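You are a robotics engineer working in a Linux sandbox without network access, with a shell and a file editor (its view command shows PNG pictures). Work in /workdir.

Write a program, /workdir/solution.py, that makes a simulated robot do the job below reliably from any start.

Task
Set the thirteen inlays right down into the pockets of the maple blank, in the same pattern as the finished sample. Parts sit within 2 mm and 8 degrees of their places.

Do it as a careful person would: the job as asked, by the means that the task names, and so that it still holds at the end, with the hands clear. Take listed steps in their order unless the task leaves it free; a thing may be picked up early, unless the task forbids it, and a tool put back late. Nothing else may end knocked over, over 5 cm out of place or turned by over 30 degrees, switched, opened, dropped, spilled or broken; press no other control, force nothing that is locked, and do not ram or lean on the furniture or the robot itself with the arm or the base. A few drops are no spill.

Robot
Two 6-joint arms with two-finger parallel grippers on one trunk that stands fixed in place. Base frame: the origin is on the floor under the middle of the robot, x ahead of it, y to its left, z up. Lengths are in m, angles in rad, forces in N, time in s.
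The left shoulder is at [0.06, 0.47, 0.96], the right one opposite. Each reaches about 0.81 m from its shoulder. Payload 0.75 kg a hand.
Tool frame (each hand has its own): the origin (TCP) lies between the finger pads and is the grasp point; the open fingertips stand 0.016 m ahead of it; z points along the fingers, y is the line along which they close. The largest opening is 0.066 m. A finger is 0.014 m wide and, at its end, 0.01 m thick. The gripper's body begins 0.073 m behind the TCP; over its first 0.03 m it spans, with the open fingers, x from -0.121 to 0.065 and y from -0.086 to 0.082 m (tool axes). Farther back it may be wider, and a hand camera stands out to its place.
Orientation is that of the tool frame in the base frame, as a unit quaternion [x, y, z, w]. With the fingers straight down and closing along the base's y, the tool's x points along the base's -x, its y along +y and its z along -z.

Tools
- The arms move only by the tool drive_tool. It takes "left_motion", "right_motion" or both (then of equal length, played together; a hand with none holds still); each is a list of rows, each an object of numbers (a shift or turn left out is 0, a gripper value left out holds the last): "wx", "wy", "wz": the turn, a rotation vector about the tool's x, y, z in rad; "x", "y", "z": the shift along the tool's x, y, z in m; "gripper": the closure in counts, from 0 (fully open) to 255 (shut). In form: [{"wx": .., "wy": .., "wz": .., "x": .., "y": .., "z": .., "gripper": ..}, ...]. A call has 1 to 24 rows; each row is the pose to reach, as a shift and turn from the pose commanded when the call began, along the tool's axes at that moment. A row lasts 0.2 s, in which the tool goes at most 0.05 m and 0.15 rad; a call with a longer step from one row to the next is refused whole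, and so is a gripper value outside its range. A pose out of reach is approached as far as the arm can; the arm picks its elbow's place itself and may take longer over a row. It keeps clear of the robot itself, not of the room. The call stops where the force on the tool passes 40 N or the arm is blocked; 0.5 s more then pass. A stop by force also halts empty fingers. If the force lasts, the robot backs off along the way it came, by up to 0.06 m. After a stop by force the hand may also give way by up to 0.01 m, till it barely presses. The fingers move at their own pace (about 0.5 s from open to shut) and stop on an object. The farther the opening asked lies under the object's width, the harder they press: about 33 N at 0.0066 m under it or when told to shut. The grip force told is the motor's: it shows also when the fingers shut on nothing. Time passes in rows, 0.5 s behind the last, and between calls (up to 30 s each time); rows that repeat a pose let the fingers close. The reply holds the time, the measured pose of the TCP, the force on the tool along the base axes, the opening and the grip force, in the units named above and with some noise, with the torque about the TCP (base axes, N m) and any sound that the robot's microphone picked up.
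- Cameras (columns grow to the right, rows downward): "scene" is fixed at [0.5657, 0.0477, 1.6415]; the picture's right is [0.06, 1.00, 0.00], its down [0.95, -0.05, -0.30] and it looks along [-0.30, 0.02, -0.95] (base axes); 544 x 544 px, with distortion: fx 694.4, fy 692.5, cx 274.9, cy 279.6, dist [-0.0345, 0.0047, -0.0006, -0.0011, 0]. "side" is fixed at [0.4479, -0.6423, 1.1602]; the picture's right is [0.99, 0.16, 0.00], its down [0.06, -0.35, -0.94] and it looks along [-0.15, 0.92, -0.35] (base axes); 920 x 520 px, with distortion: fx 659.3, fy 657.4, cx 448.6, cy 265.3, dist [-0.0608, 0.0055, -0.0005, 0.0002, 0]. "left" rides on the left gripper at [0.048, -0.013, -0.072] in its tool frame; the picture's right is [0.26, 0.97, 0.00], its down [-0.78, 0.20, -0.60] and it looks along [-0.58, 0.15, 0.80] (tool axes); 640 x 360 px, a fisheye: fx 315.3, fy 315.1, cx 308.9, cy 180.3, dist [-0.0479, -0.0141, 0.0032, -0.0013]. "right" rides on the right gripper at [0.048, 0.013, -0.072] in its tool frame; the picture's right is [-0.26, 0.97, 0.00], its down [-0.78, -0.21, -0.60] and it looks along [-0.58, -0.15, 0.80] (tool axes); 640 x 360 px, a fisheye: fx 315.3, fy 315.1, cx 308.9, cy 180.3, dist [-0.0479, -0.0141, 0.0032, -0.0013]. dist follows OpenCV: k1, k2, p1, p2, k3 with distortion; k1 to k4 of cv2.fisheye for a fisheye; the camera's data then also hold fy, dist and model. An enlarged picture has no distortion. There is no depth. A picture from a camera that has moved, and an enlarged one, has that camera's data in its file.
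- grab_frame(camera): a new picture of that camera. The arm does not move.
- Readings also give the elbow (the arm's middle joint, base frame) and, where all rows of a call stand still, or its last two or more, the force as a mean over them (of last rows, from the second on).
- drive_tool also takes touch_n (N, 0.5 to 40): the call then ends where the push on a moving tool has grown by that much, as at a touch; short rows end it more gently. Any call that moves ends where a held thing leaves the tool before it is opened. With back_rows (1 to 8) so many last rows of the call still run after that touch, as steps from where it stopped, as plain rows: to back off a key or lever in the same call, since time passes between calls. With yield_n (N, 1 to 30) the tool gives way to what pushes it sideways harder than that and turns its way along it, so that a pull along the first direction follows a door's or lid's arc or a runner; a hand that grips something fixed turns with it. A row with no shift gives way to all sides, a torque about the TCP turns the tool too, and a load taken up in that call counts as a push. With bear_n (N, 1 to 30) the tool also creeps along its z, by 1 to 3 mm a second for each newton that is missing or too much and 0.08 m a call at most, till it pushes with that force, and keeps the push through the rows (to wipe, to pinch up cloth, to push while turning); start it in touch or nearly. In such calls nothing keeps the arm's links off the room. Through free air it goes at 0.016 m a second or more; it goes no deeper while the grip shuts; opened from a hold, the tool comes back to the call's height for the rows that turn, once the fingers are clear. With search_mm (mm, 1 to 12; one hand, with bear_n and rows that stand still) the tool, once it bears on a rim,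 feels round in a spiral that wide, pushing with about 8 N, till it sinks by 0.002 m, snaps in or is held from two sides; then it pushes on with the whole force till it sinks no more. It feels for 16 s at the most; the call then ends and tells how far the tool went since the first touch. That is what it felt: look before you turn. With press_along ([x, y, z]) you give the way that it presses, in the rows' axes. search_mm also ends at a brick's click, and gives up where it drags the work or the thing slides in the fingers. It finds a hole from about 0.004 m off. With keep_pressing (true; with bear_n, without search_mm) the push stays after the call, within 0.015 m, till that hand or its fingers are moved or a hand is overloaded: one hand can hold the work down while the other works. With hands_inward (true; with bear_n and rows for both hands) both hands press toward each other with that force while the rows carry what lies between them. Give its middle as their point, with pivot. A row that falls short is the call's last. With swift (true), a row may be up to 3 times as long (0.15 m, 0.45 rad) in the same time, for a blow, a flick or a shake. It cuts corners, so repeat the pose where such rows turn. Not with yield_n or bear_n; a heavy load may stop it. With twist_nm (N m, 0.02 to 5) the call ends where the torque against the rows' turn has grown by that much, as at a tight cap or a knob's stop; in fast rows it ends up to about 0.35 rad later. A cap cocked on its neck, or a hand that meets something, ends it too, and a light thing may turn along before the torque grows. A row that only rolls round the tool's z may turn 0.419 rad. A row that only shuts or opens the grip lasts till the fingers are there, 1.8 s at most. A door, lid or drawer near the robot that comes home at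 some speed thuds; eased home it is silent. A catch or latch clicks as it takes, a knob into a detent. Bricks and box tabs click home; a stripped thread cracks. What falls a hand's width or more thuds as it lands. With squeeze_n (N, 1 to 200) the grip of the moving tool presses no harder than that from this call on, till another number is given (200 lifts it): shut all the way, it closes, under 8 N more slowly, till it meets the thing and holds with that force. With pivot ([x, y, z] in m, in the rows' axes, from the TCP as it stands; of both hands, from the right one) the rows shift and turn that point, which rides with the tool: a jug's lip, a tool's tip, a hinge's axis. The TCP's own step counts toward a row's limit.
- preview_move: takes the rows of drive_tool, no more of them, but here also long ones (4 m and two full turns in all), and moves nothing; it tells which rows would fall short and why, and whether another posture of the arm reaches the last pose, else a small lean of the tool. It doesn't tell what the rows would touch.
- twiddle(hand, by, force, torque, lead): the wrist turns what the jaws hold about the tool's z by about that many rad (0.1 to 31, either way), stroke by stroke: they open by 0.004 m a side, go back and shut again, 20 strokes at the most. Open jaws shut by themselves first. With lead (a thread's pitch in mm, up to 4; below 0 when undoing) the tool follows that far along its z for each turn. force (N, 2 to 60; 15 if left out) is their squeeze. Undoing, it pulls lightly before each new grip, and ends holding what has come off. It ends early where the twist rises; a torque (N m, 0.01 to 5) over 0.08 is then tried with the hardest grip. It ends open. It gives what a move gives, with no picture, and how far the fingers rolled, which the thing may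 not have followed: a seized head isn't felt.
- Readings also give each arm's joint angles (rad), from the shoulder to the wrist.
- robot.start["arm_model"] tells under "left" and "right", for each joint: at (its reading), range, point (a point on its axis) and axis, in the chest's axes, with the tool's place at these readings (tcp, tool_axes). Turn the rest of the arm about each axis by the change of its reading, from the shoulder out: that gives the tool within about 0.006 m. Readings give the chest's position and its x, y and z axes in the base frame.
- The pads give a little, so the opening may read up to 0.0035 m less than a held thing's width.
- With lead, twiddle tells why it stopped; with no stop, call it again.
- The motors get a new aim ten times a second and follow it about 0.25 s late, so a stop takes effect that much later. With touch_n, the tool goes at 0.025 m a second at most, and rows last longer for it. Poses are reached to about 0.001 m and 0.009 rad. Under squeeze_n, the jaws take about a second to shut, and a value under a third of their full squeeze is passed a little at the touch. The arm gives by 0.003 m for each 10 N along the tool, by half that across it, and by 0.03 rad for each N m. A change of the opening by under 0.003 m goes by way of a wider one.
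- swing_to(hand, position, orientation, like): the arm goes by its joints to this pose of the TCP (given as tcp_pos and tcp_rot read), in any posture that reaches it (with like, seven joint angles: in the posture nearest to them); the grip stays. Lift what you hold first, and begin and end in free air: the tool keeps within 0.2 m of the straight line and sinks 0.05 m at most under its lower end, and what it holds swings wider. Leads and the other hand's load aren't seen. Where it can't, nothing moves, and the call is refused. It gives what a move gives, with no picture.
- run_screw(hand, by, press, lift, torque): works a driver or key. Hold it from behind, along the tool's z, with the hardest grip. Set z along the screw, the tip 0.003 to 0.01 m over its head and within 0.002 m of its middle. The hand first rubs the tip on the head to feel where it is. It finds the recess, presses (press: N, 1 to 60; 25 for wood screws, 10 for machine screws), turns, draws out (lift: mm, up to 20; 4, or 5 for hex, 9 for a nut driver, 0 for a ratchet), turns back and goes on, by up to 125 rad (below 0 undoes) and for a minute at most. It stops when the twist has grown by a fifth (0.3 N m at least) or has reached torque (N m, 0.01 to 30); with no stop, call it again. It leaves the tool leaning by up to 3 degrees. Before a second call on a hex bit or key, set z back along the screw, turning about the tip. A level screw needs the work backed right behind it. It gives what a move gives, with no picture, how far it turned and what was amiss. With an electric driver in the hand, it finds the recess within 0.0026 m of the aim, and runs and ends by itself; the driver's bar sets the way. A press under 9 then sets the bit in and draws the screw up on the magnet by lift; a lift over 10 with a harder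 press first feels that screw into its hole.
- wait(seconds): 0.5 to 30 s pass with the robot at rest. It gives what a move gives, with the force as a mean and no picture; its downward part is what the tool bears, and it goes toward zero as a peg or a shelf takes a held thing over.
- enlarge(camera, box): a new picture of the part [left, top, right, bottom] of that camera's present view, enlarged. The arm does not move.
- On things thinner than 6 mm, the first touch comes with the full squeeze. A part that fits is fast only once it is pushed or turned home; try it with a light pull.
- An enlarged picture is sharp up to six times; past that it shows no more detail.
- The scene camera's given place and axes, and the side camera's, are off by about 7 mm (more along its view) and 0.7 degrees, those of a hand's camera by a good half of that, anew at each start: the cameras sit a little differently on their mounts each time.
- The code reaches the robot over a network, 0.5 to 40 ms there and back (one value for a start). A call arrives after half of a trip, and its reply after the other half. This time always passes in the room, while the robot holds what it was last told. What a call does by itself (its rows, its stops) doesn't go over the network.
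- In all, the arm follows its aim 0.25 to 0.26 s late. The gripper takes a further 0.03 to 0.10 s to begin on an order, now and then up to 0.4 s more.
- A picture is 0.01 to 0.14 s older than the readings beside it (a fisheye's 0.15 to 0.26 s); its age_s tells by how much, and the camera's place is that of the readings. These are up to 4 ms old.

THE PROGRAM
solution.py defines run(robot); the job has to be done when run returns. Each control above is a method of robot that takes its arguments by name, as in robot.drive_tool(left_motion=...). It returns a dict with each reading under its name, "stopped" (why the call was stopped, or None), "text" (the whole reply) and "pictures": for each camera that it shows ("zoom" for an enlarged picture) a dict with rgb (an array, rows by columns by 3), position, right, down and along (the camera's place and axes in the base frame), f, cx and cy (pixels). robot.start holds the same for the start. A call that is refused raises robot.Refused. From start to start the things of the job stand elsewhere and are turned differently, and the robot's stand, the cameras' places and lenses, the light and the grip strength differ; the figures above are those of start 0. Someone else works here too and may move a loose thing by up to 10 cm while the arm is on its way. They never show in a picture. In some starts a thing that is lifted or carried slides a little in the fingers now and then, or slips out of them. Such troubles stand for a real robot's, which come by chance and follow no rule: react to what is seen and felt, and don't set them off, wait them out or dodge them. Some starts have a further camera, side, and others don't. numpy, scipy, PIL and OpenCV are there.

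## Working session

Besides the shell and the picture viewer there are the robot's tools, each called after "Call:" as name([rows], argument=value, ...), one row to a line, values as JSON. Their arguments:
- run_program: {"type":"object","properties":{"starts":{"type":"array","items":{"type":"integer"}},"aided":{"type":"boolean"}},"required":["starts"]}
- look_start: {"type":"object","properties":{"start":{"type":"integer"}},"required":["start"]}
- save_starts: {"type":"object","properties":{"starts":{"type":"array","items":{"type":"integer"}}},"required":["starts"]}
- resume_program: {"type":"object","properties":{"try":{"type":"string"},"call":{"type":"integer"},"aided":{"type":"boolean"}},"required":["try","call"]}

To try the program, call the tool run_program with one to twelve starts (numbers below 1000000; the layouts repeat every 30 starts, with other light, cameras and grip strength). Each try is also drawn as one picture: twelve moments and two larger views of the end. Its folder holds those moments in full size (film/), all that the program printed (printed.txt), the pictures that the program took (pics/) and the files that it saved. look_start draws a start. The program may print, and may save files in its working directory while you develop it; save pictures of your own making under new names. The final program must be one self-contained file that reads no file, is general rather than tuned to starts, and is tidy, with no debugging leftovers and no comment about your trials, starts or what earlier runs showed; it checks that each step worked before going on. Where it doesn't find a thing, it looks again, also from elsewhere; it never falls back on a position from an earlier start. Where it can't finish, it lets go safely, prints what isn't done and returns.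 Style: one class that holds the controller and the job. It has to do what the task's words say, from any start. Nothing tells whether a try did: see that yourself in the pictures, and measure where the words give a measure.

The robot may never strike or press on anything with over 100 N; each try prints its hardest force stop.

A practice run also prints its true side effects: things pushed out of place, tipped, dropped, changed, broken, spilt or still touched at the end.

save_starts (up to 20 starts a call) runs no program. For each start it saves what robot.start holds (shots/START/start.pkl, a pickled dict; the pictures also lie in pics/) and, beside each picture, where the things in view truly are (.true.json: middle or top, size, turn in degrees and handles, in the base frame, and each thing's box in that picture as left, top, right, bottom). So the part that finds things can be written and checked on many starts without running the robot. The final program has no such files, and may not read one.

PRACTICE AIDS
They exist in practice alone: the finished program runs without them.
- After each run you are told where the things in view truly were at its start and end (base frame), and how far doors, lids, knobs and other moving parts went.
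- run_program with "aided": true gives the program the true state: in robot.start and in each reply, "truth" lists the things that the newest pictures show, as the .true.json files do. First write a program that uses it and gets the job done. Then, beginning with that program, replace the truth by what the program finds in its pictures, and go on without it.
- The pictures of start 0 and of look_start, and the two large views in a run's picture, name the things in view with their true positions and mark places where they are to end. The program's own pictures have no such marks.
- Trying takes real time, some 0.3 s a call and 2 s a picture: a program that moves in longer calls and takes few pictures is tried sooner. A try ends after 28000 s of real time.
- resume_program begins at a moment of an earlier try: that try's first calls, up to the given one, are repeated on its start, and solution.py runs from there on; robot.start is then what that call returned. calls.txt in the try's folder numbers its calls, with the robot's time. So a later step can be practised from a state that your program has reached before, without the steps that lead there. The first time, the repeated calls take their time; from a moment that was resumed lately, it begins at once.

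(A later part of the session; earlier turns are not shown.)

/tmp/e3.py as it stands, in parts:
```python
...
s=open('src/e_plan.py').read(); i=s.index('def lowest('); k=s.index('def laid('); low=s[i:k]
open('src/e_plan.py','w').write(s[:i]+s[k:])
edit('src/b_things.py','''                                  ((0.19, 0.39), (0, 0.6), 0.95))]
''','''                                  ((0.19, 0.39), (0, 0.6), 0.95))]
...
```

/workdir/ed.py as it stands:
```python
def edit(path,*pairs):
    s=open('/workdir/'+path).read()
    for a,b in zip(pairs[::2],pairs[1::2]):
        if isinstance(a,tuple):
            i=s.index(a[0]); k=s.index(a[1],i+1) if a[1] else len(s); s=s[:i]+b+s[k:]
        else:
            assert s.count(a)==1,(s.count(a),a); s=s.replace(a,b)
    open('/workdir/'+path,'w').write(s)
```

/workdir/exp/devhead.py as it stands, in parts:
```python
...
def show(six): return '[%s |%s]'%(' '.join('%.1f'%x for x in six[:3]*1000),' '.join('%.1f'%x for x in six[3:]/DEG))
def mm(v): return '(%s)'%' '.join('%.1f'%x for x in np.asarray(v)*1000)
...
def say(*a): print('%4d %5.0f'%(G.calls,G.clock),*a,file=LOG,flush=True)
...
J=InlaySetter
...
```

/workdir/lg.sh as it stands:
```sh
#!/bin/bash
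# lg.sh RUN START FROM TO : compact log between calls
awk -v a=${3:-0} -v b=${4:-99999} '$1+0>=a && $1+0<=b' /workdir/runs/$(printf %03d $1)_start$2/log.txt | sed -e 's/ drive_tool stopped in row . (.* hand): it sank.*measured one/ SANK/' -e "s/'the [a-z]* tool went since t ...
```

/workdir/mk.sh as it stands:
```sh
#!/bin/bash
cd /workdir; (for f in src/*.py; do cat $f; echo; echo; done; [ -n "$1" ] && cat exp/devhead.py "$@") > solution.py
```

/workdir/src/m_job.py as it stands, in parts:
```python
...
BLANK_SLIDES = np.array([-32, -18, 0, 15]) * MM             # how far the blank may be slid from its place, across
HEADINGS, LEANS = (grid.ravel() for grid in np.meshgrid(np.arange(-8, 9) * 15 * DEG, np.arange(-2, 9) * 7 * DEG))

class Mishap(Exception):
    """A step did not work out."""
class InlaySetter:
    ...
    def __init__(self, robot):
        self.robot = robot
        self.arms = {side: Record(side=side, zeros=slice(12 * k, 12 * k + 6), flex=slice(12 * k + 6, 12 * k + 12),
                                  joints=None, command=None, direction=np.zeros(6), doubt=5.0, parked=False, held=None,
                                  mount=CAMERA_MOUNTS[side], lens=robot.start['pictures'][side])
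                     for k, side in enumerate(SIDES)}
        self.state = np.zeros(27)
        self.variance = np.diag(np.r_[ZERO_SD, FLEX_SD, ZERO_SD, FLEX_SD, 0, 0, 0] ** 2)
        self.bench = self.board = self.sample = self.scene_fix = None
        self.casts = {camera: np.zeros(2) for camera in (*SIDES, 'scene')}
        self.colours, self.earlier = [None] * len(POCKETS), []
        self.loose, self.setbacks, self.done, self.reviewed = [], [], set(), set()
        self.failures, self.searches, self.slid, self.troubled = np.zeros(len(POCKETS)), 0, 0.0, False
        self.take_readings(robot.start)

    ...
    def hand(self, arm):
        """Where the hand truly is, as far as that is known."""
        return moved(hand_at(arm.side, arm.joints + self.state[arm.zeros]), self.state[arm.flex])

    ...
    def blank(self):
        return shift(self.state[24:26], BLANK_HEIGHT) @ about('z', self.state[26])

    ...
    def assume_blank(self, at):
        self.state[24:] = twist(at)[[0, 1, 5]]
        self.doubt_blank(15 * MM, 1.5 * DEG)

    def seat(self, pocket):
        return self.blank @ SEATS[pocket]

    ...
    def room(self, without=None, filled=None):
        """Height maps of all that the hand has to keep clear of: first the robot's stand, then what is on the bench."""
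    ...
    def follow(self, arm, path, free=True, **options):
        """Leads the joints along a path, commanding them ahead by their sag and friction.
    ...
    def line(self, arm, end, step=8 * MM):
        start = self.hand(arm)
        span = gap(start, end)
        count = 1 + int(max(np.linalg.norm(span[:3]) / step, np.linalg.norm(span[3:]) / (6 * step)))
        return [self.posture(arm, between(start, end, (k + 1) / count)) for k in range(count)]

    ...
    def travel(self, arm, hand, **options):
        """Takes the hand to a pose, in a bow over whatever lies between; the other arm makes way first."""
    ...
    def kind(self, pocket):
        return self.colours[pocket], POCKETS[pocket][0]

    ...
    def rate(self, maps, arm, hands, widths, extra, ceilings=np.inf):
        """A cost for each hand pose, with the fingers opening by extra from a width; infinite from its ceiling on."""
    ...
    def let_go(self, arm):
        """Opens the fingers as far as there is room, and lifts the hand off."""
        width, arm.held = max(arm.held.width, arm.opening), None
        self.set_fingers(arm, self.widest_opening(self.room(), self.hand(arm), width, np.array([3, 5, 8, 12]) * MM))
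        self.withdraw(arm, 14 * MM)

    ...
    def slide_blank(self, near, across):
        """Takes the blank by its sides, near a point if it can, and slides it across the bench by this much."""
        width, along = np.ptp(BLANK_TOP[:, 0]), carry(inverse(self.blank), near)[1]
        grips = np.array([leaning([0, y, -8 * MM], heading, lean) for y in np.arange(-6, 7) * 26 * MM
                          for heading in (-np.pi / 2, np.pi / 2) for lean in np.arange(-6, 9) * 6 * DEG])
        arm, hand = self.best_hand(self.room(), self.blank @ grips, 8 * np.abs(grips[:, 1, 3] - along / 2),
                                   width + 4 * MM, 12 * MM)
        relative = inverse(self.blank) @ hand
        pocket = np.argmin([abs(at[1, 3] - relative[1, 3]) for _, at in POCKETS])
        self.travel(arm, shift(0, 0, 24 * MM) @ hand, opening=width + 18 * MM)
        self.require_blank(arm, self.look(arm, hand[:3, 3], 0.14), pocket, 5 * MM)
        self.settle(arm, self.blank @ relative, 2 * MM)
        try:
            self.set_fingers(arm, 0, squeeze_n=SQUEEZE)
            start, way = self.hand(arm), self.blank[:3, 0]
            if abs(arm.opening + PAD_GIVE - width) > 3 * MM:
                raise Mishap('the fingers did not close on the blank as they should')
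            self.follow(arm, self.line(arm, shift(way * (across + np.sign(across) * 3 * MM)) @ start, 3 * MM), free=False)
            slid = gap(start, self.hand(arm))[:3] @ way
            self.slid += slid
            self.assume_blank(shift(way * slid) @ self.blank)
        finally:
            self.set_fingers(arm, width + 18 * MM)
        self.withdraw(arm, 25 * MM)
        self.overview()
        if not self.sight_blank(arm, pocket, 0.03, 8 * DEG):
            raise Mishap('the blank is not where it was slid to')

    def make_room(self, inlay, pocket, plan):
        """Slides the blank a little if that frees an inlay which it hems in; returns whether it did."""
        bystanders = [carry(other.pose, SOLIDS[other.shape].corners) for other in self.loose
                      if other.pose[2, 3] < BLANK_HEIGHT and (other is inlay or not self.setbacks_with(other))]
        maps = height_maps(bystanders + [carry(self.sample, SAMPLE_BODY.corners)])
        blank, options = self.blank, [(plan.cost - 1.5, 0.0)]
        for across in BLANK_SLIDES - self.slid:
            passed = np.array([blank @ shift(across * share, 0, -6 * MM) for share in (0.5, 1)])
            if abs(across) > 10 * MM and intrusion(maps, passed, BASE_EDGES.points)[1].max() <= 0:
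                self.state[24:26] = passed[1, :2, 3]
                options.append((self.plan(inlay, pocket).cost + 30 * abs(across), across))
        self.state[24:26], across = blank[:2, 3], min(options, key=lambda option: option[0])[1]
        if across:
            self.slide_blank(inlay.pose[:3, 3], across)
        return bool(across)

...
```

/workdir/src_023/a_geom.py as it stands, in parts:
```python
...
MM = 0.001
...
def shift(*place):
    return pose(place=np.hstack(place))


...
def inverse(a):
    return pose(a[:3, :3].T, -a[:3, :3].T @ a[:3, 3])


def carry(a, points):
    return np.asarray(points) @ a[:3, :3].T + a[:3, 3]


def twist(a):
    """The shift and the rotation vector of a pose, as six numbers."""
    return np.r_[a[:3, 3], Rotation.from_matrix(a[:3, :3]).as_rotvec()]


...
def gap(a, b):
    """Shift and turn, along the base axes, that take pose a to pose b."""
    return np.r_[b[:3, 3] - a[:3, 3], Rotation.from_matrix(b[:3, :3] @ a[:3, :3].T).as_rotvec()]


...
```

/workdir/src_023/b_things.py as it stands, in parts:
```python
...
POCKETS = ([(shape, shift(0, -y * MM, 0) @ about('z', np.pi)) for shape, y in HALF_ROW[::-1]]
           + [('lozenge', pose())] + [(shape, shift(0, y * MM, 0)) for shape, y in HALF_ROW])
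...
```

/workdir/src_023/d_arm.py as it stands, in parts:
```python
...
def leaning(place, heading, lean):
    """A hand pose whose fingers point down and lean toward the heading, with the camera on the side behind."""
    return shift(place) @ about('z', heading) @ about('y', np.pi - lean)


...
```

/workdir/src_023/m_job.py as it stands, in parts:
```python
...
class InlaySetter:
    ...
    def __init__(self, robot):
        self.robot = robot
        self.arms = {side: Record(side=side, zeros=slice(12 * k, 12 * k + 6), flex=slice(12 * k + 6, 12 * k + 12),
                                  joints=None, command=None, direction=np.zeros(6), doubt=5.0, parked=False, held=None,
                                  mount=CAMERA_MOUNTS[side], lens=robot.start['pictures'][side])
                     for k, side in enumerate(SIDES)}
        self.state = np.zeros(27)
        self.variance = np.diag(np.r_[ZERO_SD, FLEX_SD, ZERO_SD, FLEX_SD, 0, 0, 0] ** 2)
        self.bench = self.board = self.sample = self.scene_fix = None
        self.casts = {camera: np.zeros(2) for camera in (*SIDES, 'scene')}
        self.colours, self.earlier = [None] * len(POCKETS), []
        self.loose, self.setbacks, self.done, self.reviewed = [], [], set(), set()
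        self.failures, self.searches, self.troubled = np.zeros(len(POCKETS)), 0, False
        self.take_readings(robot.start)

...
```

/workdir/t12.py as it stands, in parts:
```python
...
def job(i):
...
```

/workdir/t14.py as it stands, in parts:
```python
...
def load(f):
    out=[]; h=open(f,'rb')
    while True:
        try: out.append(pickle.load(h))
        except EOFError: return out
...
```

```bash
cd /workdir && for s in 12 147; do n=$(grep -m1 SLIDE runs/024_start$s/log.txt | awk '{print $1}'); ./lg.sh 24 $s $((n-1)) $((n+50)) | grep -v 'found pic' | head -42; echo; done; python3 - <<'EOF'
import pickle
L=pickle.load(open('/workdir/layouts.pkl','rb'))
for i in range(30):
    print(i,[ (t['name'][:9],[round(x,3) for x in t['centre'][:2]]) for t in L[i] if 'blank' in t['name']],end='; ')
EOF
```

```text
 118 305 plan 1 black dot (588.3 -85.9 746.5) t0 y170 s0.76 cost inf
 118 305 plan 1 black dot (588.3 -85.9 746.5) t0 y170 s0.76 cost 1.1 right w12 slant 24>24 roll -0 seat
 118 305 SLIDE (-18.0) from [0.5521 0.0391 0.0078]
 121 318 blank pic 36 2 True s0.88 n413 [0.4 -0.3 -0.5 |-0.2 -0.0 -0.2]
 123 322 fingers 0.0 -> 38.1 hand (552.4 -66.8 775.7)
 124 324 assume blank [0.5399 0.039 0.0076]
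 125 325 fingers 56.0 -> 56.4 hand (531.7 -66.0 773.6)
 134 331 assume blank [ 0.5439 0.0333 -0.0271]
 134 331 overview pic 37 cast [-0.0029 0.035 ]
 136 339 blank pic 38 2 True s0.93 n600 [-2.5 1.1 1.0 |0.2 0.4 0.1]
 136 339 SLID (-12.2) [-10.4 -4.9 0.0 |0.0 0.0 -1.9]
 136 339 plan 1 black dot (588.3 -85.9 746.5) t0 y170 s0.76 cost 1.9 right w12 slant 22>18 roll -11 seat
 140 346 plan 1 black dot (588.3 -85.9 746.5) t0 y170 s0.76 cost 1.9 right w12 slant 22>18 roll -11 seat
 144 361 track pic 41 s0.64 c0.42 n45 [-1.6 1.1 0.2 |-0.0 -0.0 -0.0] z 746.7
 149 368 track pic 42 s0.63 c0.00 n46 [-0.3 1.6 0.2 |-0.0 -0.0 0.0] z 747.0
 150 369 fingers 0.0 -> 10.9 hand (591.8 -84.0 748.3)
 153 374 held pic 43 True s0.86 c1.00 n45 SLID(0.45) [1.4 -0.1 -7.2 |-0.4 3.4 -0.6] o10.9
 153 374 blank pic 43 1 True s0.90 n253 [1.5 -0.5 0.5 |-0.1 -0.1 -0.3]
 153 374 off (-3.7 1.8 26.0) tilt 2.9
 153 374 MISHAP the black dot sits badly in the fingers
 156 381 held pic 44 True s0.86 c1.00 n45 first [0.2 0.0 -0.2 |0.1 0.3 0.1] o10.9
 159 385 fingers 24.0 -> 24.3 hand (467.9 -80.8 749.4)
 168 390 overview pic 45 cast [-0.0029 0.035 ]
 168 390 survey 12 lacking set()
 168 390 plan 1 black dot (467.5 -77.8 753.5) t0 y170 s0.92 cost 0.2 right w12 slant 12>12 roll 0 seat

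 110 321 plan 9 purple diamond (599.4 -46.2 746.5) t0 y2 s0.79 cost inf
 110 321 plan 9 purple diamond (599.4 -46.2 746.5) t0 y2 s0.79 cost 6.1 right w28 slant 32>30 roll -11 seat
 110 321 SLIDE (-18.0) from [ 0.555 -0.1139 -0.0069]
 113 337 blank pic 34 7 True s0.83 n519 [-3.0 0.7 -2.2 |-0.2 0.9 0.4]
 117 344 fingers 0.0 -> 38.4 hand (555.7 -87.7 783.4)
 118 346 assume blank [ 0.5415 -0.1144 -0.0004]
 119 347 fingers 56.0 -> 55.9 hand (534.4 -84.5 784.3)
 128 352 overview pic 35 cast [-0.0127 0.0007]
 130 360 blank pic 36 7 True s0.89 n790 [-1.9 -7.6 -1.7 |-0.4 1.1 -0.5]
 130 360 SLID (-13.8) [-14.0 -7.1 0.0 |0.0 0.0 -0.1]
 130 360 plan 9 purple diamond (599.4 -46.2 746.5) t0 y2 s0.79 cost 7.3 right w28 slant 32>30 roll -11 seat
 132 367 plan 9 purple diamond (602.8 -44.7 746.5) t0 y-179 s0.78 cost 6.3 right w28 slant 32>30 roll -10 seat
 135 380 track pic 38 s0.89 c0.93 n86 [-0.7 0.7 0.2 |-0.0 0.0 0.9] z 746.7
 142 389 track pic 39 s0.86 c1.00 n86 [0.0 -0.5 0.2 |-0.0 0.0 0.1] z 746.9
 148 397 track pic 40 s0.81 c1.00 n87 [-0.7 0.4 0.1 |0.0 -0.0 0.3] z 747.0
 154 404 track pic 41 s0.83 c1.00 n86 [0.6 -0.6 0.1 |-0.0 0.1 -0.7] z 747.0
 155 406 ! drive_tool stopped in row 1 (right hand): the held thing left the tool; the commanded pose is now the measured one []
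 155 406 MISHAP the right arm stopped: stopped in row 1 (right hand): the held thing left the tool; the commanded pose is now the measured one

0 []; 1 []; 2 [('pocketed ', [0.553, -0.015])]; 3 []; 4 [('pocketed ', [0.503, 0.035])]; 5 []; 6 []; 7 []; 8 []; 9 []; 10 []; 11 [('pocketed ', [0.503, -0.115])]; 12 []; 13 []; 14 [('pocketed ', [0.603, 0.035])]; 15 [('pocketed ', [0.503, 0.035])]; 16 []; 17 [('pocketed ', [0.503, -0.065])]; 18 []; 19 [('pocketed ', [0.553, 0.085])]; 20 []; 21 []; 22 [('pocketed ', [0.603, 0.035])]; 23 []; 24 []; 25 []; 26 [('pocketed ', [0.453, -0.015])]; 27 []; 28 [('pocketed ', [0.603, -0.065])]; 29 []; 
```

```bash
cd /workdir && cat > /tmp/e.py <<'EOF'
from ed import edit
edit('src/m_job.py',
"""            self.follow(arm, self.line(arm, shift(way * (across + np.sign(across) * 3 * MM)) @ start, 3 * MM), free=False)
            slid = gap(start, self.hand(arm))[:3] @ way
            self.slid += slid
            self.assume_blank(shift(way * slid) @ self.blank)
""",
"""            end = shift(way * (across + np.sign(across) * SLIDING_LAG)) @ start
            self.follow(arm, self.line(arm, end, 3 * MM), free=False)
            self.assume_blank(shift(way * (gap(start, self.hand(arm))[:3] @ way)) @ self.blank)
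""",
"for across in BLANK_SLIDES - self.slid:", "for across in BLANK_SLIDES - carry(inverse(self.bench), blank[:3, 3])[0]:",
"self.failures, self.searches, self.slid, self.troubled = np.zeros(len(POCKETS)), 0, 0.0, False",
"self.failures, self.searches, self.troubled = np.zeros(len(POCKETS)), 0, False",
"HEADINGS, LEANS = (grid", "SLIDING_LAG = 7 * MM                                        # how far the hand trails its command then\nHEADINGS, LEANS = (grid")
EOF
PYTHONPATH=. python3 /tmp/e.py; cat > exp/behind.py <<'EOF'
# experiment: a full job in which one inlay is let fall behind the blank
_slide=J.slide_blank
def slide_blank(s,near,across):
    b=s.blank; say('SLIDE',mm([across]),'from',twist(b)[[0,1,5]]); print('SLIDE',mm([across]))
    _slide(s,near,across); say('SLID',show(gap(b,s.blank))); print('SLID',show(gap(b,s.blank)))
J.slide_blank=slide_blank
_insert=J.insert
def insert(s,arm,k,end):
    if not hasattr(G,'rng'):
        G.rng=np.random.default_rng(int(abs(s.robot.start['left_tcp_pos'][0])*1e5)); G.when=int(G.rng.integers(3,12))
    if len(s.done)<G.when: return _insert(s,arm,k,end)
    G.when=99
    want=shift(G.rng.uniform(.036,.05),0,0.012)@s.seat(k)
    hands=np.array([leaning(want[:3,3],h,l) for h,l in zip(HEADINGS,LEANS)]); c=s.rate(s.room(),arm,hands,np.full(len(hands),arm.held.width),.01)+np.array([np.linalg.norm(gap(s.hand(arm),h)[3:]) for h in hands])
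    s.travel(arm,hands[c.argmin()]); say('DROPPING',s.kind(k),k,mm(s.hand(arm)[:3,3]),c.min()); s.let_go(arm)
    raise Mishap('dropped on purpose')
J.insert=insert
EOF
./mk.sh exp/behind.py; python3 - <<'EOF'
from t12 import *
print(' '.join('%d:%.0f'%(i,job(i).blank[0,3]*1e3) for i in range(30)))
EOF
```

```text
0:551 1:552 2:554 3:610 4:501 5:550 6:504 7:594 8:605 9:576 10:606 11:500 12:560 13:549 14:593 15:510 16:544 17:502 18:447 19:548 20:510 21:504 22:594 23:496 24:612 25:550 26:466 27:534 28:594 29:536
```

Call:
run_program(starts=[259,261,263,265,266,269,267,245,253,256,242,268])

```text
start 259: the program ran to its end; ended at 980 s after 476 calls; force stops 0; side effects: none; picture: runs/025_start259/film.png
truly, at the start (base frame, m): red arrow inlay middle [0.476, 0.171, 0.753], turned -101.0 degrees; black dot inlay middle [0.416, 0.154, 0.753], turned 107.0 degrees; teal bar inlay middle [0.477, 0.015, 0.753], turned 3.0 degrees; purple diamond inlay middle [0.386, -0.008, 0.746], turned 133.0 degrees; black bar inlay middle [0.402, 0.207, 0.746], turned -134.0 degrees; red dot inlay middle [0.477, 0.119, 0.753], turned 91.0 degrees; teal lozenge inlay middle [0.388, 0.105, 0.746], turned 163.0 degrees; red dot inlay middle [0.478, -0.037, 0.753], turned 82.0 degrees; black bar inlay middle [0.438, -0.038, 0.753], turned -105.0 degrees; purple diamond inlay middle [0.431, 0.197, 0.753], turned 96.0 degrees; teal bar inlay middle [0.477, 0.067, 0.753], turned -10.0 degrees; black dot inlay middle [0.432, 0.041, 0.753], turned 87.0 degrees; red arrow inlay middle [0.476, 0.223, 0.753], turned -86.0 degrees; green cue tip middle [0.412, 0.369, 0.761], turned -90.0 degrees; white ferrule middle [0.46, 0.369, 0.759], turned -90.0 degrees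; orange tip clamp middle [0.51, 0.369, 0.773], turned -90.0 degrees
truly, at the end (base frame, m): red arrow inlay middle [0.553, -0.055, 0.789], turned -89.0 degrees; black dot inlay middle [0.551, 0.198, 0.789], turned -75.0 degrees; teal bar inlay middle [0.552, -0.011, 0.789], turned -90.0 degrees; purple diamond inlay middle [0.552, 0.013, 0.789], turned 90.0 degrees; black bar inlay middle [0.551, 0.131, 0.789], turned 91.0 degrees; red dot inlay middle [0.551, 0.114, 0.789], turned 138.0 degrees; teal lozenge inlay middle [0.552, 0.085, 0.789], turned -90.0 degrees; red dot inlay middle [0.552, 0.056, 0.789], turned 71.0 degrees; black bar inlay middle [0.552, 0.038, 0.789], turned -90.0 degrees; purple diamond inlay middle [0.551, 0.156, 0.789], turned 91.0 degrees; teal bar inlay middle [0.55, 0.181, 0.789], turned -90.0 degrees; black dot inlay middle [0.552, -0.028, 0.789], turned 63.0 degrees; red arrow inlay middle [0.55, 0.225, 0.789], turned 90.0 degrees; blue cue tip middle [0.412, 0.423, 0.761], turned -90.0 degrees; green cue tip middle [0.412, 0.369, 0.761], turned -90.0 degrees; black cue tip middle [0.412, 0.477, 0.761], turned -90.0 degrees
M148 the purple diamond is not where it was seen
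M333 dropped on purpose
M347 the teal bar is not where it was seen
All thirteen inlays are set.

start 261: the program ran to its end; ended at 1024 s after 504 calls; force stops 0; side effects: none; picture: runs/025_start261/film.png
truly, at the start (base frame, m): red arrow inlay middle [0.425, 0.076, 0.753], turned -10.0 degrees; black dot inlay middle [0.378, 0.037, 0.753], turned 86.0 degrees; teal bar inlay middle [0.451, -0.135, 0.746], turned -161.0 degrees; purple diamond inlay middle [0.378, -0.119, 0.753], turned 100.0 degrees; black bar inlay middle [0.331, 0.187, 0.746], turned 29.0 degrees; red dot inlay middle [0.455, 0.037, 0.746], turned -151.0 degrees; teal lozenge inlay middle [0.313, -0.025, 0.746], turned 2.0 degrees; red dot inlay middle [0.389, -0.213, 0.746], turned -165.0 degrees; black bar inlay middle [0.378, -0.171, 0.753], turned -1.0 degrees; purple diamond inlay middle [0.329, 0.061, 0.746], turned -69.0 degrees; teal bar inlay middle [0.423, -0.041, 0.753], turned -10.0 degrees; black dot inlay middle [0.378, -0.067, 0.753], turned 87.0 degrees; red arrow inlay middle [0.423, 0.115, 0.753], turned -86.0 degrees; green cue tip middle [0.362, 0.269, 0.761], turned -90.0 degrees; white ferrule middle [0.41, 0.269, 0.759], turned -90.0 degrees; orange tip clamp middle [0.46, 0.269, 0.773], turned -90.0 degrees
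truly, at the end (base frame, m): red arrow inlay middle [0.473, -0.166, 0.789], turned -92.0 degrees; black dot inlay middle [0.482, 0.087, 0.789], turned 144.0 degrees; teal bar inlay middle [0.475, -0.122, 0.789], turned -92.0 degrees; purple diamond inlay middle [0.475, -0.097, 0.789], turned 88.0 degrees; black bar inlay middle [0.479, 0.02, 0.789], turned -92.0 degrees; red dot inlay middle [0.479, 0.003, 0.789], turned 118.0 degrees; teal lozenge inlay middle [0.478, -0.026, 0.789], turned -92.0 degrees; red dot inlay middle [0.477, -0.055, 0.789], turned 25.0 degrees; black bar inlay middle [0.476, -0.073, 0.789], turned -92.0 degrees; purple diamond inlay middle [0.48, 0.045, 0.789], turned -92.0 degrees; teal bar inlay middle [0.481, 0.07, 0.789], turned 88.0 degrees; black dot inlay middle [0.474, -0.14, 0.789], turned -171.0 degrees; red arrow inlay middle [0.483, 0.113, 0.789], turned 88.0 degrees; black cue tip middle [0.362, 0.377, 0.761], turned -90.0 degrees; brown cue tip middle [0.362, 0.431, 0.761], turned -90.0 degrees; blue cue tip middle [0.362, 0.323, 0.761], turned -90.0 degrees
M161 dropped on purpose
M382 the purple diamond is not where it was seen
SLIDE (-32.4)
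SLID [-25.5 -11.2 0.0 |0.0 0.0 -1.6]
All thirteen inlays are set.

start 263: the program ran to its end; ended at 916 s after 425 calls; force stops 0; side effects: none; picture: runs/025_start263/film.png
truly, at the start (base frame, m): red arrow inlay middle [0.438, 0.151, 0.753], turned -70.0 degrees; black dot inlay middle [0.378, 0.137, 0.753], turned 86.0 degrees; teal bar inlay middle [0.42, 0.017, 0.753], turned -144.0 degrees; purple diamond inlay middle [0.378, -0.019, 0.753], turned 100.0 degrees; black bar inlay middle [0.334, 0.278, 0.746], turned -7.0 degrees; red dot inlay middle [0.423, 0.111, 0.753], turned 91.0 degrees; teal lozenge inlay middle [0.323, 0.116, 0.746], turned 129.0 degrees; red dot inlay middle [0.413, -0.023, 0.753], turned 66.0 degrees; black bar inlay middle [0.329, -0.063, 0.746], turned 47.0 degrees; purple diamond inlay middle [0.327, 0.177, 0.746], turned 58.0 degrees; teal bar inlay middle [0.433, 0.072, 0.753], turned 38.0 degrees; black dot inlay middle [0.378, 0.033, 0.753], turned 87.0 degrees; red arrow inlay middle [0.422, 0.277, 0.75], turned 78.0 degrees; felt-topped inlay board middle [0.401, 0.085, 0.743], turned -90.0 degrees; orange tip clamp middle [0.46, 0.423, 0.773], turned -90.0 degrees; orange tip clamp middle [0.46, 0.369, 0.773], turned -90.0 degrees
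truly, at the end (base frame, m): red arrow inlay middle [0.494, -0.049, 0.789], turned -88.0 degrees; black dot inlay middle [0.487, 0.204, 0.789], turned 22.0 degrees; teal bar inlay middle [0.493, -0.005, 0.789], turned -88.0 degrees; purple diamond inlay middle [0.492, 0.019, 0.789], turned 92.0 degrees; black bar inlay middle [0.489, 0.137, 0.789], turned 91.0 degrees; red dot inlay middle [0.489, 0.12, 0.789], turned 140.0 degrees; teal lozenge inlay middle [0.49, 0.091, 0.789], turned -88.0 degrees; red dot inlay middle [0.491, 0.061, 0.789], turned -8.0 degrees; black bar inlay middle [0.492, 0.044, 0.789], turned 92.0 degrees; purple diamond inlay middle [0.488, 0.162, 0.789], turned 92.0 degrees; teal bar inlay middle [0.487, 0.187, 0.789], turned 92.0 degrees; black dot inlay middle [0.494, -0.023, 0.789], turned 50.0 degrees; red arrow inlay middle [0.486, 0.23, 0.789], turned 92.0 degrees; blue cue tip middle [0.362, 0.423, 0.761], turned -90.0 degrees; green cue tip middle [0.362, 0.369, 0.761], turned -90.0 degrees; black cue tip middle [0.362, 0.477, 0.761], turned -90.0 degrees
M251 dropped on purpose
M354 the red dot cannot be reached
SLIDE (-18.5)
SLID [-12.7 6.1 0.0 |0.0 0.0 2.0]
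All thirteen inlays are set.

start 265: the program ran to its end; ended at 1064 s after 507 calls; force stops 0; side effects: none; picture: runs/025_start265/film.png
truly, at the start (base frame, m): red arrow inlay middle [0.471, -0.029, 0.753], turned -99.0 degrees; black dot inlay middle [0.427, -0.056, 0.753], turned 88.0 degrees; teal bar inlay middle [0.476, -0.185, 0.753], turned 5.0 degrees; purple diamond inlay middle [0.374, -0.242, 0.746], turned -109.0 degrees; black bar inlay middle [0.366, 0.087, 0.746], turned 39.0 degrees; red dot inlay middle [0.473, -0.081, 0.753], turned 93.0 degrees; teal lozenge inlay middle [0.428, -0.108, 0.753], turned -80.0 degrees; red dot inlay middle [0.509, -0.222, 0.746], turned -88.0 degrees; black bar inlay middle [0.437, -0.313, 0.746], turned -69.0 degrees; purple diamond inlay middle [0.408, -0.002, 0.753], turned -110.0 degrees; teal bar inlay middle [0.474, -0.133, 0.753], turned -8.0 degrees; black dot inlay middle [0.421, -0.177, 0.753], turned -70.0 degrees; red arrow inlay middle [0.481, 0.077, 0.753], turned -54.0 degrees; green cue tip middle [0.412, 0.169, 0.761], turned -90.0 degrees; white ferrule middle [0.46, 0.169, 0.759], turned -90.0 degrees; blue cue tip middle [0.412, 0.223, 0.761], turned -90.0 degrees
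truly, at the end (base frame, m): red arrow inlay middle [0.553, -0.255, 0.789], turned -90.0 degrees; black dot inlay middle [0.553, -0.002, 0.789], turned 64.0 degrees; teal bar inlay middle [0.553, -0.211, 0.789], turned -90.0 degrees; purple diamond inlay middle [0.553, -0.187, 0.789], turned 90.0 degrees; black bar inlay middle [0.553, -0.069, 0.789], turned 90.0 degrees; red dot inlay middle [0.553, -0.086, 0.789], turned -160.0 degrees; teal lozenge inlay middle [0.553, -0.115, 0.789], turned -90.0 degrees; red dot inlay middle [0.553, -0.144, 0.789], turned 135.0 degrees; black bar inlay middle [0.553, -0.161, 0.789], turned -90.0 degrees; purple diamond inlay middle [0.553, -0.043, 0.789], turned -90.0 degrees; teal bar inlay middle [0.553, -0.019, 0.789], turned -91.0 degrees; black dot inlay middle [0.553, -0.229, 0.789], turned -123.0 degrees; red arrow inlay middle [0.553, 0.024, 0.789], turned 90.0 degrees; brown cue tip middle [0.412, 0.331, 0.761], turned -90.0 degrees; black cue tip middle [0.412, 0.277, 0.761], turned -90.0 degrees; white ferrule middle [0.46, 0.331, 0.759], turned -90.0 degrees
M215 dropped on purpose
M304 the purple diamond does not sit in its pocket
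All thirteen inlays are set.

start 266: the program ran to its end; ended at 869 s after 400 calls; force stops 0; side effects: none; picture: runs/025_start266/film.png
truly, at the start (base frame, m): red arrow inlay middle [0.39, 0.077, 0.753], turned -42.0 degrees; black dot inlay middle [0.341, 0.042, 0.753], turned 85.0 degrees; teal bar inlay middle [0.383, -0.089, 0.753], turned 2.0 degrees; purple diamond inlay middle [0.338, -0.114, 0.753], turned 99.0 degrees; black bar inlay middle [0.28, 0.1, 0.746], turned 144.0 degrees; red dot inlay middle [0.385, 0.015, 0.753], turned 90.0 degrees; teal lozenge inlay middle [0.34, -0.01, 0.753], turned -83.0 degrees; red dot inlay middle [0.354, -0.152, 0.753], turned -160.0 degrees; black bar inlay middle [0.295, -0.202, 0.746], turned -156.0 degrees; purple diamond inlay middle [0.277, 0.056, 0.746], turned 24.0 degrees; teal bar inlay middle [0.384, -0.037, 0.753], turned -11.0 degrees; black dot inlay middle [0.324, -0.052, 0.753], turned -117.0 degrees; red arrow inlay middle [0.377, 0.175, 0.752], turned -35.0 degrees; orange tip clamp middle [0.41, 0.269, 0.773], turned -90.0 degrees; white ferrule middle [0.36, 0.269, 0.759], turned -90.0 degrees; green cue tip middle [0.312, 0.269, 0.761], turned -90.0 degrees
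truly, at the end (base frame, m): red arrow inlay middle [0.45, -0.156, 0.789], turned -90.0 degrees; black dot inlay middle [0.45, 0.098, 0.789], turned 41.0 degrees; teal bar inlay middle [0.45, -0.112, 0.789], turned -90.0 degrees; purple diamond inlay middle [0.45, -0.087, 0.789], turned 90.0 degrees; black bar inlay middle [0.45, 0.03, 0.789], turned -90.0 degrees; red dot inlay middle [0.45, 0.013, 0.789], turned 60.0 degrees; teal lozenge inlay middle [0.45, -0.016, 0.789], turned -90.0 degrees; red dot inlay middle [0.45, -0.045, 0.789], turned -131.0 degrees; black bar inlay middle [0.45, -0.062, 0.789], turned 90.0 degrees; purple diamond inlay middle [0.45, 0.055, 0.789], turned 90.0 degrees; teal bar inlay middle [0.45, 0.08, 0.789], turned 90.0 degrees; black dot inlay middle [0.45, -0.129, 0.789], turned 35.0 degrees; red arrow inlay middle [0.449, 0.123, 0.789], turned 90.0 degrees; black cue tip middle [0.312, 0.377, 0.761], turned -90.0 degrees; brown cue tip middle [0.312, 0.431, 0.761], turned -90.0 degrees; blue cue tip middle [0.312, 0.323, 0.761], turned -90.0 degrees
M166 dropped on purpose
All thirteen inlays are set.

start 269: the program ran to its end; ended at 1055 s after 501 calls; force stops 0; side effects: none; picture: runs/025_start269/film.png
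truly, at the start (base frame, m): red arrow inlay middle [0.473, 0.113, 0.753], turned -101.0 degrees; black dot inlay middle [0.428, 0.087, 0.753], turned 86.0 degrees; teal bar inlay middle [0.473, -0.043, 0.753], turned 3.0 degrees; purple diamond inlay middle [0.375, -0.081, 0.746], turned 52.0 degrees; black bar inlay middle [0.378, 0.124, 0.746], turned 167.0 degrees; red dot inlay middle [0.502, 0.064, 0.746], turned 162.0 degrees; teal lozenge inlay middle [0.374, 0.006, 0.746], turned 56.0 degrees; red dot inlay middle [0.505, -0.064, 0.746], turned -179.0 degrees; black bar inlay middle [0.386, -0.17, 0.746], turned -31.0 degrees; purple diamond inlay middle [0.365, 0.193, 0.746], turned 125.0 degrees; teal bar inlay middle [0.473, 0.009, 0.753], turned -10.0 degrees; black dot inlay middle [0.428, -0.017, 0.753], turned 87.0 degrees; red arrow inlay middle [0.463, 0.197, 0.753], turned 159.0 degrees; felt-topped inlay board middle [0.451, 0.035, 0.743], turned -90.0 degrees; pocketed maple blank middle [0.553, 0.035, 0.764], turned -90.0 degrees; green cue tip middle [0.412, 0.319, 0.761], turned -90.0 degrees
truly, at the end (base frame, m): red arrow inlay middle [0.553, -0.105, 0.789], turned -90.0 degrees; black dot inlay middle [0.553, 0.148, 0.789], turned 79.0 degrees; teal bar inlay middle [0.553, -0.061, 0.789], turned -90.0 degrees; purple diamond inlay middle [0.553, -0.036, 0.789], turned 90.0 degrees; black bar inlay middle [0.553, 0.081, 0.789], turned 90.0 degrees; red dot inlay middle [0.553, 0.064, 0.789], turned 92.0 degrees; teal lozenge inlay middle [0.553, 0.035, 0.789], turned 90.0 degrees; red dot inlay middle [0.553, 0.006, 0.789], turned -90.0 degrees; black bar inlay middle [0.553, -0.011, 0.789], turned 90.0 degrees; purple diamond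 inlay middle [0.553, 0.106, 0.789], turned 90.0 degrees; teal bar inlay middle [0.553, 0.131, 0.789], turned 90.0 degrees; black dot inlay middle [0.553, -0.078, 0.789], turned 165.0 degrees; red arrow inlay middle [0.553, 0.175, 0.789], turned 90.0 degrees; blue cue tip middle [0.412, 0.373, 0.761], turned -90.0 degrees; black cue tip middle [0.412, 0.427, 0.761], turned -90.0 degrees; green cue tip middle [0.412, 0.319, 0.761], turned -90.0 degrees
M257 the black bar does not sit in its pocket
M331 dropped on purpose
M348 the black bar is not under the hand
All thirteen inlays are set.

start 267: the program ran to its end; ended at 1139 s after 576 calls; force stops 0; side effects: none; picture: runs/025_start267/film.png
truly, at the start (base frame, m): red arrow inlay middle [0.483, -0.035, 0.753], turned -100.0 degrees; black dot inlay middle [0.438, -0.061, 0.753], turned 87.0 degrees; teal bar inlay middle [0.48, -0.224, 0.753], turned -36.0 degrees; purple diamond inlay middle [0.38, -0.245, 0.746], turned 152.0 degrees; black bar inlay middle [0.392, 0.034, 0.746], turned 31.0 degrees; red dot inlay middle [0.484, -0.087, 0.753], turned 92.0 degrees; teal lozenge inlay middle [0.381, -0.091, 0.746], turned 30.0 degrees; red dot inlay middle [0.493, -0.271, 0.753], turned -92.0 degrees; black bar inlay middle [0.464, -0.32, 0.746], turned -69.0 degrees; purple diamond inlay middle [0.389, -0.024, 0.746], turned 133.0 degrees; teal bar inlay middle [0.485, -0.157, 0.753], turned -140.0 degrees; black dot inlay middle [0.411, -0.182, 0.746], turned -89.0 degrees; red arrow inlay middle [0.477, 0.083, 0.747], turned 179.0 degrees; green cue tip middle [0.412, 0.169, 0.761], turned -90.0 degrees; white ferrule middle [0.46, 0.169, 0.759], turned -90.0 degrees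; blue cue tip middle [0.412, 0.223, 0.761], turned -90.0 degrees
truly, at the end (base frame, m): red arrow inlay middle [0.535, -0.262, 0.789], turned -91.0 degrees; black dot inlay middle [0.538, -0.009, 0.789], turned 154.0 degrees; teal bar inlay middle [0.535, -0.218, 0.789], turned -91.0 degrees; purple diamond inlay middle [0.536, -0.194, 0.789], turned 89.0 degrees; black bar inlay middle [0.537, -0.076, 0.789], turned -91.0 degrees; red dot inlay middle [0.537, -0.093, 0.789], turned 56.0 degrees; teal lozenge inlay middle [0.537, -0.122, 0.789], turned -91.0 degrees; red dot inlay middle [0.536, -0.151, 0.789], turned 66.0 degrees; black bar inlay middle [0.536, -0.168, 0.789], turned -91.0 degrees; purple diamond inlay middle [0.537, -0.051, 0.789], turned 89.0 degrees; teal bar inlay middle [0.538, -0.026, 0.789], turned -91.0 degrees; black dot inlay middle [0.535, -0.236, 0.789], turned -141.0 degrees; red arrow inlay middle [0.538, 0.017, 0.789], turned 89.0 degrees; brown cue tip middle [0.412, 0.331, 0.761], turned -90.0 degrees; black cue tip middle [0.412, 0.277, 0.761], turned -90.0 degrees; brass thumb nut middle [0.433, 0.495, 0.747], turned -90.0 degrees
M169 dropped on purpose
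M302 the teal bar is not where it was seen
M472 the purple diamond is not where it was seen
SLIDE (-19.7)
SLID [-18.5 -7.6 0.0 |0.0 0.0 -0.8]
All thirteen inlays are set.

start 245: the program ran to its end; ended at 1113 s after 534 calls; force stops 0; side effects: none; picture: runs/025_start245/film.png
truly, at the start (base frame, m): red arrow inlay middle [0.473, 0.013, 0.753], turned -101.0 degrees; black dot inlay middle [0.432, 0.011, 0.753], turned 42.0 degrees; teal bar inlay middle [0.499, -0.138, 0.751], turned 64.0 degrees; purple diamond inlay middle [0.428, -0.169, 0.753], turned 100.0 degrees; black bar inlay middle [0.422, 0.102, 0.753], turned 48.0 degrees; red dot inlay middle [0.61, -0.15, 0.746], turned 16.0 degrees; teal lozenge inlay middle [0.403, -0.079, 0.751], turned 33.0 degrees; red dot inlay middle [0.473, -0.195, 0.753], turned 82.0 degrees; black bar inlay middle [0.446, -0.253, 0.751], turned 159.0 degrees; purple diamond inlay middle [0.385, 0.014, 0.746], turned -68.0 degrees; teal bar inlay middle [0.473, -0.091, 0.753], turned -10.0 degrees; black dot inlay middle [0.428, -0.117, 0.753], turned 87.0 degrees; red arrow inlay middle [0.484, 0.121, 0.752], turned -68.0 degrees; green cue tip middle [0.412, 0.219, 0.761], turned -90.0 degrees; white ferrule middle [0.46, 0.219, 0.759], turned -90.0 degrees; orange tip clamp middle [0.51, 0.219, 0.773], turned -90.0 degrees
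truly, at the end (base frame, m): red arrow inlay middle [0.524, -0.216, 0.789], turned -91.0 degrees; black dot inlay middle [0.531, 0.037, 0.789], turned 85.0 degrees; teal bar inlay middle [0.526, -0.173, 0.789], turned 89.0 degrees; purple diamond inlay middle [0.526, -0.147, 0.789], turned 89.0 degrees; black bar inlay middle [0.529, -0.03, 0.789], turned 89.0 degrees; red dot inlay middle [0.529, -0.047, 0.789], turned 85.0 degrees; teal lozenge inlay middle [0.528, -0.076, 0.789], turned -91.0 degrees; red dot inlay middle [0.527, -0.105, 0.789], turned -66.0 degrees; black bar inlay middle [0.527, -0.123, 0.789], turned -91.0 degrees; purple diamond inlay middle [0.529, -0.005, 0.789], turned -92.0 degrees; teal bar inlay middle [0.53, 0.02, 0.789], turned 89.0 degrees; black dot inlay middle [0.525, -0.19, 0.789], turned 18.0 degrees; red arrow inlay middle [0.531, 0.063, 0.789], turned 89.0 degrees; brown cue tip middle [0.412, 0.381, 0.761], turned -90.0 degrees; black cue tip middle [0.412, 0.327, 0.761], turned -90.0 degrees; blue cue tip middle [0.412, 0.273, 0.761], turned -90.0 degrees
M286 dropped on purpose
M298 the teal bar cannot be reached
SLIDE (-32.0)
SLID [-25.6 -12.1 0.0 |0.0 0.0 -1.5]
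All thirteen inlays are set.

start 253: the program ran to its end; ended at 1200 s after 569 calls; force stops 0; side effects: none; picture: runs/025_start253/film.png
truly, at the start (base frame, m): red arrow inlay middle [0.474, -0.015, 0.753], turned -106.0 degrees; black dot inlay middle [0.427, -0.037, 0.753], turned 81.0 degrees; teal bar inlay middle [0.464, -0.194, 0.753], turned -82.0 degrees; purple diamond inlay middle [0.415, -0.207, 0.753], turned -56.0 degrees; black bar inlay middle [0.453, 0.135, 0.746], turned -129.0 degrees; red dot inlay middle [0.487, -0.064, 0.753], turned 112.0 degrees; teal lozenge inlay middle [0.423, -0.089, 0.753], turned -87.0 degrees; red dot inlay middle [0.47, -0.262, 0.753], turned 30.0 degrees; black bar inlay middle [0.362, -0.261, 0.746], turned 120.0 degrees; purple diamond inlay middle [0.408, 0.022, 0.751], turned -163.0 degrees; teal bar inlay middle [0.476, -0.107, 0.753], turned -29.0 degrees; black dot inlay middle [0.418, -0.141, 0.753], turned 82.0 degrees; red arrow inlay middle [0.475, 0.065, 0.753], turned -64.0 degrees; felt-topped inlay board middle [0.445, -0.091, 0.743], turned -95.0 degrees; pocketed maple blank middle [0.553, -0.065, 0.764], turned -90.0 degrees; green cue tip middle [0.412, 0.219, 0.761], turned -90.0 degrees
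truly, at the end (base frame, m): red arrow inlay middle [0.522, -0.215, 0.789], turned -93.0 degrees; black dot inlay middle [0.534, 0.038, 0.789], turned 87.0 degrees; teal bar inlay middle [0.524, -0.171, 0.789], turned -93.0 degrees; purple diamond inlay middle [0.526, -0.147, 0.789], turned -92.0 degrees; black bar inlay middle [0.527, -0.121, 0.789], turned -93.0 degrees; red dot inlay middle [0.53, -0.046, 0.789], turned -152.0 degrees; teal lozenge inlay middle [0.529, -0.075, 0.789], turned -93.0 degrees; red dot inlay middle [0.528, -0.104, 0.789], turned 144.0 degrees; black bar inlay middle [0.531, -0.029, 0.789], turned -93.0 degrees; purple diamond inlay middle [0.532, -0.004, 0.789], turned 87.0 degrees; teal bar inlay middle [0.533, 0.021, 0.789], turned 87.0 degrees; black dot inlay middle [0.524, -0.189, 0.789], turned 83.0 degrees; red arrow inlay middle [0.535, 0.064, 0.789], turned 87.0 degrees; brown cue tip middle [0.412, 0.381, 0.761], turned -90.0 degrees; black cue tip middle [0.412, 0.327, 0.761], turned -90.0 degrees; blue cue tip middle [0.412, 0.273, 0.761], turned -90.0 degrees
M119 the black bar is not where it was seen
M163 dropped on purpose
M340 the purple diamond is not where it was seen
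SLIDE (-30.4)
SLID [-23.4 -11.2 0.0 |0.0 0.0 -2.4]
All thirteen inlays are set.

start 256: the program ran to its end; ended at 1289 s after 646 calls; force stops 0; side effects: none; picture: runs/025_start256/film.png
truly, at the start (base frame, m): red arrow inlay middle [0.477, 0.088, 0.753], turned -103.0 degrees; black dot inlay middle [0.403, 0.057, 0.746], turned -92.0 degrees; teal bar inlay middle [0.471, -0.068, 0.753], turned 1.0 degrees; purple diamond inlay middle [0.387, -0.052, 0.746], turned -146.0 degrees; black bar inlay middle [0.379, 0.156, 0.746], turned 42.0 degrees; red dot inlay middle [0.475, 0.036, 0.753], turned 89.0 degrees; teal lozenge inlay middle [0.359, 0.069, 0.746], turned 36.0 degrees; red dot inlay middle [0.469, -0.12, 0.753], turned 80.0 degrees; black bar inlay middle [0.385, -0.197, 0.746], turned -50.0 degrees; purple diamond inlay middle [0.432, 0.139, 0.753], turned 66.0 degrees; teal bar inlay middle [0.473, -0.016, 0.753], turned -12.0 degrees; black dot inlay middle [0.427, -0.04, 0.753], turned 85.0 degrees; red arrow inlay middle [0.471, 0.18, 0.753], turned -84.0 degrees; felt-topped inlay board middle [0.452, 0.011, 0.743], turned -92.0 degrees; green cue tip middle [0.412, 0.269, 0.761], turned -90.0 degrees; pocketed maple blank middle [0.553, -0.015, 0.764], turned -90.0 degrees
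truly, at the end (base frame, m): red arrow inlay middle [0.546, -0.147, 0.789], turned -86.0 degrees; black dot inlay middle [0.529, 0.106, 0.789], turned 103.0 degrees; teal bar inlay middle [0.543, -0.104, 0.789], turned -86.0 degrees; purple diamond inlay middle [0.541, -0.079, 0.789], turned -86.0 degrees; black bar inlay middle [0.533, 0.038, 0.789], turned -86.0 degrees; red dot inlay middle [0.534, 0.021, 0.789], turned 155.0 degrees; teal lozenge inlay middle [0.536, -0.008, 0.789], turned 94.0 degrees; red dot inlay middle [0.538, -0.037, 0.789], turned 168.0 degrees; black bar inlay middle [0.539, -0.054, 0.789], turned 94.0 degrees; purple diamond inlay middle [0.532, 0.064, 0.789], turned 94.0 degrees; teal bar inlay middle [0.53, 0.088, 0.789], turned -86.0 degrees; black dot inlay middle [0.544, -0.121, 0.789], turned -135.0 degrees; red arrow inlay middle [0.527, 0.132, 0.789], turned 94.0 degrees; black cue tip middle [0.412, 0.377, 0.761], turned -90.0 degrees; brown cue tip middle [0.412, 0.431, 0.761], turned -90.0 degrees; blue cue tip middle [0.412, 0.323, 0.761], turned -90.0 degrees
M243 dropped on purpose
M368 the red dot cannot be reached
M393 the red dot is not where it was seen
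SLIDE (-19.6)
SLID [-14.0 8.5 0.0 |0.0 0.0 3.0]
M454 the red dot cannot be reached
M539 the red dot does not sit in its pocket
M583 the red dot does not sit in its pocket
All thirteen inlays are set.

start 242: the program ran to its end; ended at 1142 s after 549 calls; force stops 0; side effects: none; picture: runs/025_start242/film.png
truly, at the start (base frame, m): red arrow inlay middle [0.499, 0.054, 0.751], turned -6.0 degrees; black dot inlay middle [0.428, 0.037, 0.753], turned 86.0 degrees; teal bar inlay middle [0.473, -0.093, 0.753], turned 3.0 degrees; purple diamond inlay middle [0.428, -0.119, 0.753], turned 100.0 degrees; black bar inlay middle [0.367, 0.131, 0.746], turned 153.0 degrees; red dot inlay middle [0.502, 0.087, 0.746], turned -2.0 degrees; teal lozenge inlay middle [0.405, -0.021, 0.752], turned -53.0 degrees; red dot inlay middle [0.503, -0.164, 0.746], turned -26.0 degrees; black bar inlay middle [0.377, -0.095, 0.746], turned -162.0 degrees; purple diamond inlay middle [0.363, 0.085, 0.746], turned 60.0 degrees; teal bar inlay middle [0.473, -0.041, 0.753], turned -10.0 degrees; black dot inlay middle [0.428, -0.067, 0.753], turned 87.0 degrees; red arrow inlay middle [0.473, 0.152, 0.753], turned -30.0 degrees; green cue tip middle [0.412, 0.269, 0.761], turned -90.0 degrees; white ferrule middle [0.46, 0.269, 0.759], turned -90.0 degrees; blue cue tip middle [0.412, 0.323, 0.761], turned -90.0 degrees
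truly, at the end (base frame, m): red arrow inlay middle [0.546, -0.149, 0.789], turned -88.0 degrees; black dot inlay middle [0.537, 0.104, 0.789], turned 121.0 degrees; teal bar inlay middle [0.545, -0.106, 0.789], turned -88.0 degrees; purple diamond inlay middle [0.544, -0.081, 0.789], turned 92.0 degrees; black bar inlay middle [0.539, 0.037, 0.789], turned 92.0 degrees; red dot inlay middle [0.54, 0.019, 0.789], turned -93.0 degrees; teal lozenge inlay middle [0.541, -0.01, 0.789], turned 93.0 degrees; red dot inlay middle [0.542, -0.039, 0.789], turned 96.0 degrees; black bar inlay middle [0.543, -0.056, 0.789], turned -88.0 degrees; purple diamond inlay middle [0.538, 0.062, 0.789], turned -88.0 degrees; teal bar inlay middle [0.537, 0.087, 0.789], turned -88.0 degrees; black dot inlay middle [0.546, -0.123, 0.789], turned -159.0 degrees; red arrow inlay middle [0.536, 0.13, 0.789], turned 92.0 degrees; black cue tip middle [0.412, 0.377, 0.761], turned -90.0 degrees; brown cue tip middle [0.412, 0.431, 0.761], turned -90.0 degrees; blue cue tip middle [0.412, 0.323, 0.761], turned -90.0 degrees
M341 dropped on purpose
M397 the purple diamond cannot be reached
SLIDE (-17.8)
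SLID [-14.0 6.3 0.0 |0.0 0.0 2.3]
All thirteen inlays are set.

start 268: the program ran to its end; ended at 1777 s after 974 calls; force stops 0; side effects: none; picture: runs/025_start268/film.png
truly, at the start (base frame, m): red arrow inlay middle [0.517, 0.023, 0.753], turned -35.0 degrees; black dot inlay middle [0.454, 0.005, 0.753], turned 84.0 degrees; teal bar inlay middle [0.5, -0.146, 0.753], turned -94.0 degrees; purple diamond inlay middle [0.431, -0.177, 0.753], turned -48.0 degrees; black bar inlay middle [0.447, 0.126, 0.753], turned -71.0 degrees; red dot inlay middle [0.498, -0.023, 0.753], turned 89.0 degrees; teal lozenge inlay middle [0.445, -0.063, 0.753], turned -173.0 degrees; red dot inlay middle [0.546, -0.208, 0.746], turned -18.0 degrees; black bar inlay middle [0.521, -0.264, 0.746], turned -119.0 degrees; purple diamond inlay middle [0.455, 0.057, 0.753], turned 94.0 degrees; teal bar inlay middle [0.496, -0.075, 0.753], turned -12.0 degrees; black dot inlay middle [0.438, -0.114, 0.753], turned 16.0 degrees; red arrow inlay middle [0.531, 0.129, 0.746], turned 130.0 degrees; felt-topped inlay board middle [0.475, -0.048, 0.743], turned -92.0 degrees; green cue tip middle [0.462, 0.219, 0.761], turned -90.0 degrees; pocketed maple blank middle [0.603, -0.065, 0.764], turned -90.0 degrees
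truly, at the end (base frame, m): red arrow inlay middle [0.601, -0.205, 0.789], turned -90.0 degrees; black dot inlay middle [0.602, 0.048, 0.789], turned 131.0 degrees; teal bar inlay middle [0.601, -0.162, 0.789], turned -90.0 degrees; purple diamond inlay middle [0.601, -0.137, 0.789], turned -90.0 degrees; black bar inlay middle [0.602, -0.02, 0.789], turned -91.0 degrees; red dot inlay middle [0.602, -0.037, 0.789], turned 55.0 degrees; teal lozenge inlay middle [0.602, -0.066, 0.789], turned 90.0 degrees; red dot inlay middle [0.602, -0.095, 0.789], turned -26.0 degrees; black bar inlay middle [0.602, -0.112, 0.789], turned -90.0 degrees; purple diamond inlay middle [0.602, 0.006, 0.789], turned 90.0 degrees; teal bar inlay middle [0.602, 0.03, 0.789], turned -90.0 degrees; black dot inlay middle [0.601, -0.179, 0.789], turned -60.0 degrees; red arrow inlay middle [0.645, 0.084, 0.746], turned -117.0 degrees; brown cue tip middle [0.462, 0.381, 0.761], turned -90.0 degrees; black cue tip middle [0.462, 0.327, 0.761], turned -90.0 degrees; blue cue tip middle [0.462, 0.273, 0.761], turned -90.0 degrees
M171 the purple diamond does not sit in its pocket
M289 dropped on purpose
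M394 the red arrow is not where it was seen
M433 the red arrow is not where it was seen
M483 the red arrow cannot be reached
M630 the red arrow is not where it was seen
M647 the red arrow cannot be reached
M697 the red arrow is not where it was seen
M714 the red arrow is not where it was seen
M731 the red arrow is not where it was seen
M748 the red arrow cannot be reached
M908 the red arrow is not under the hand
M928 the red arrow is not where it was seen
M945 the red arrow is not where it was seen
Not set: red arrow (pocket 13 from the right)
```

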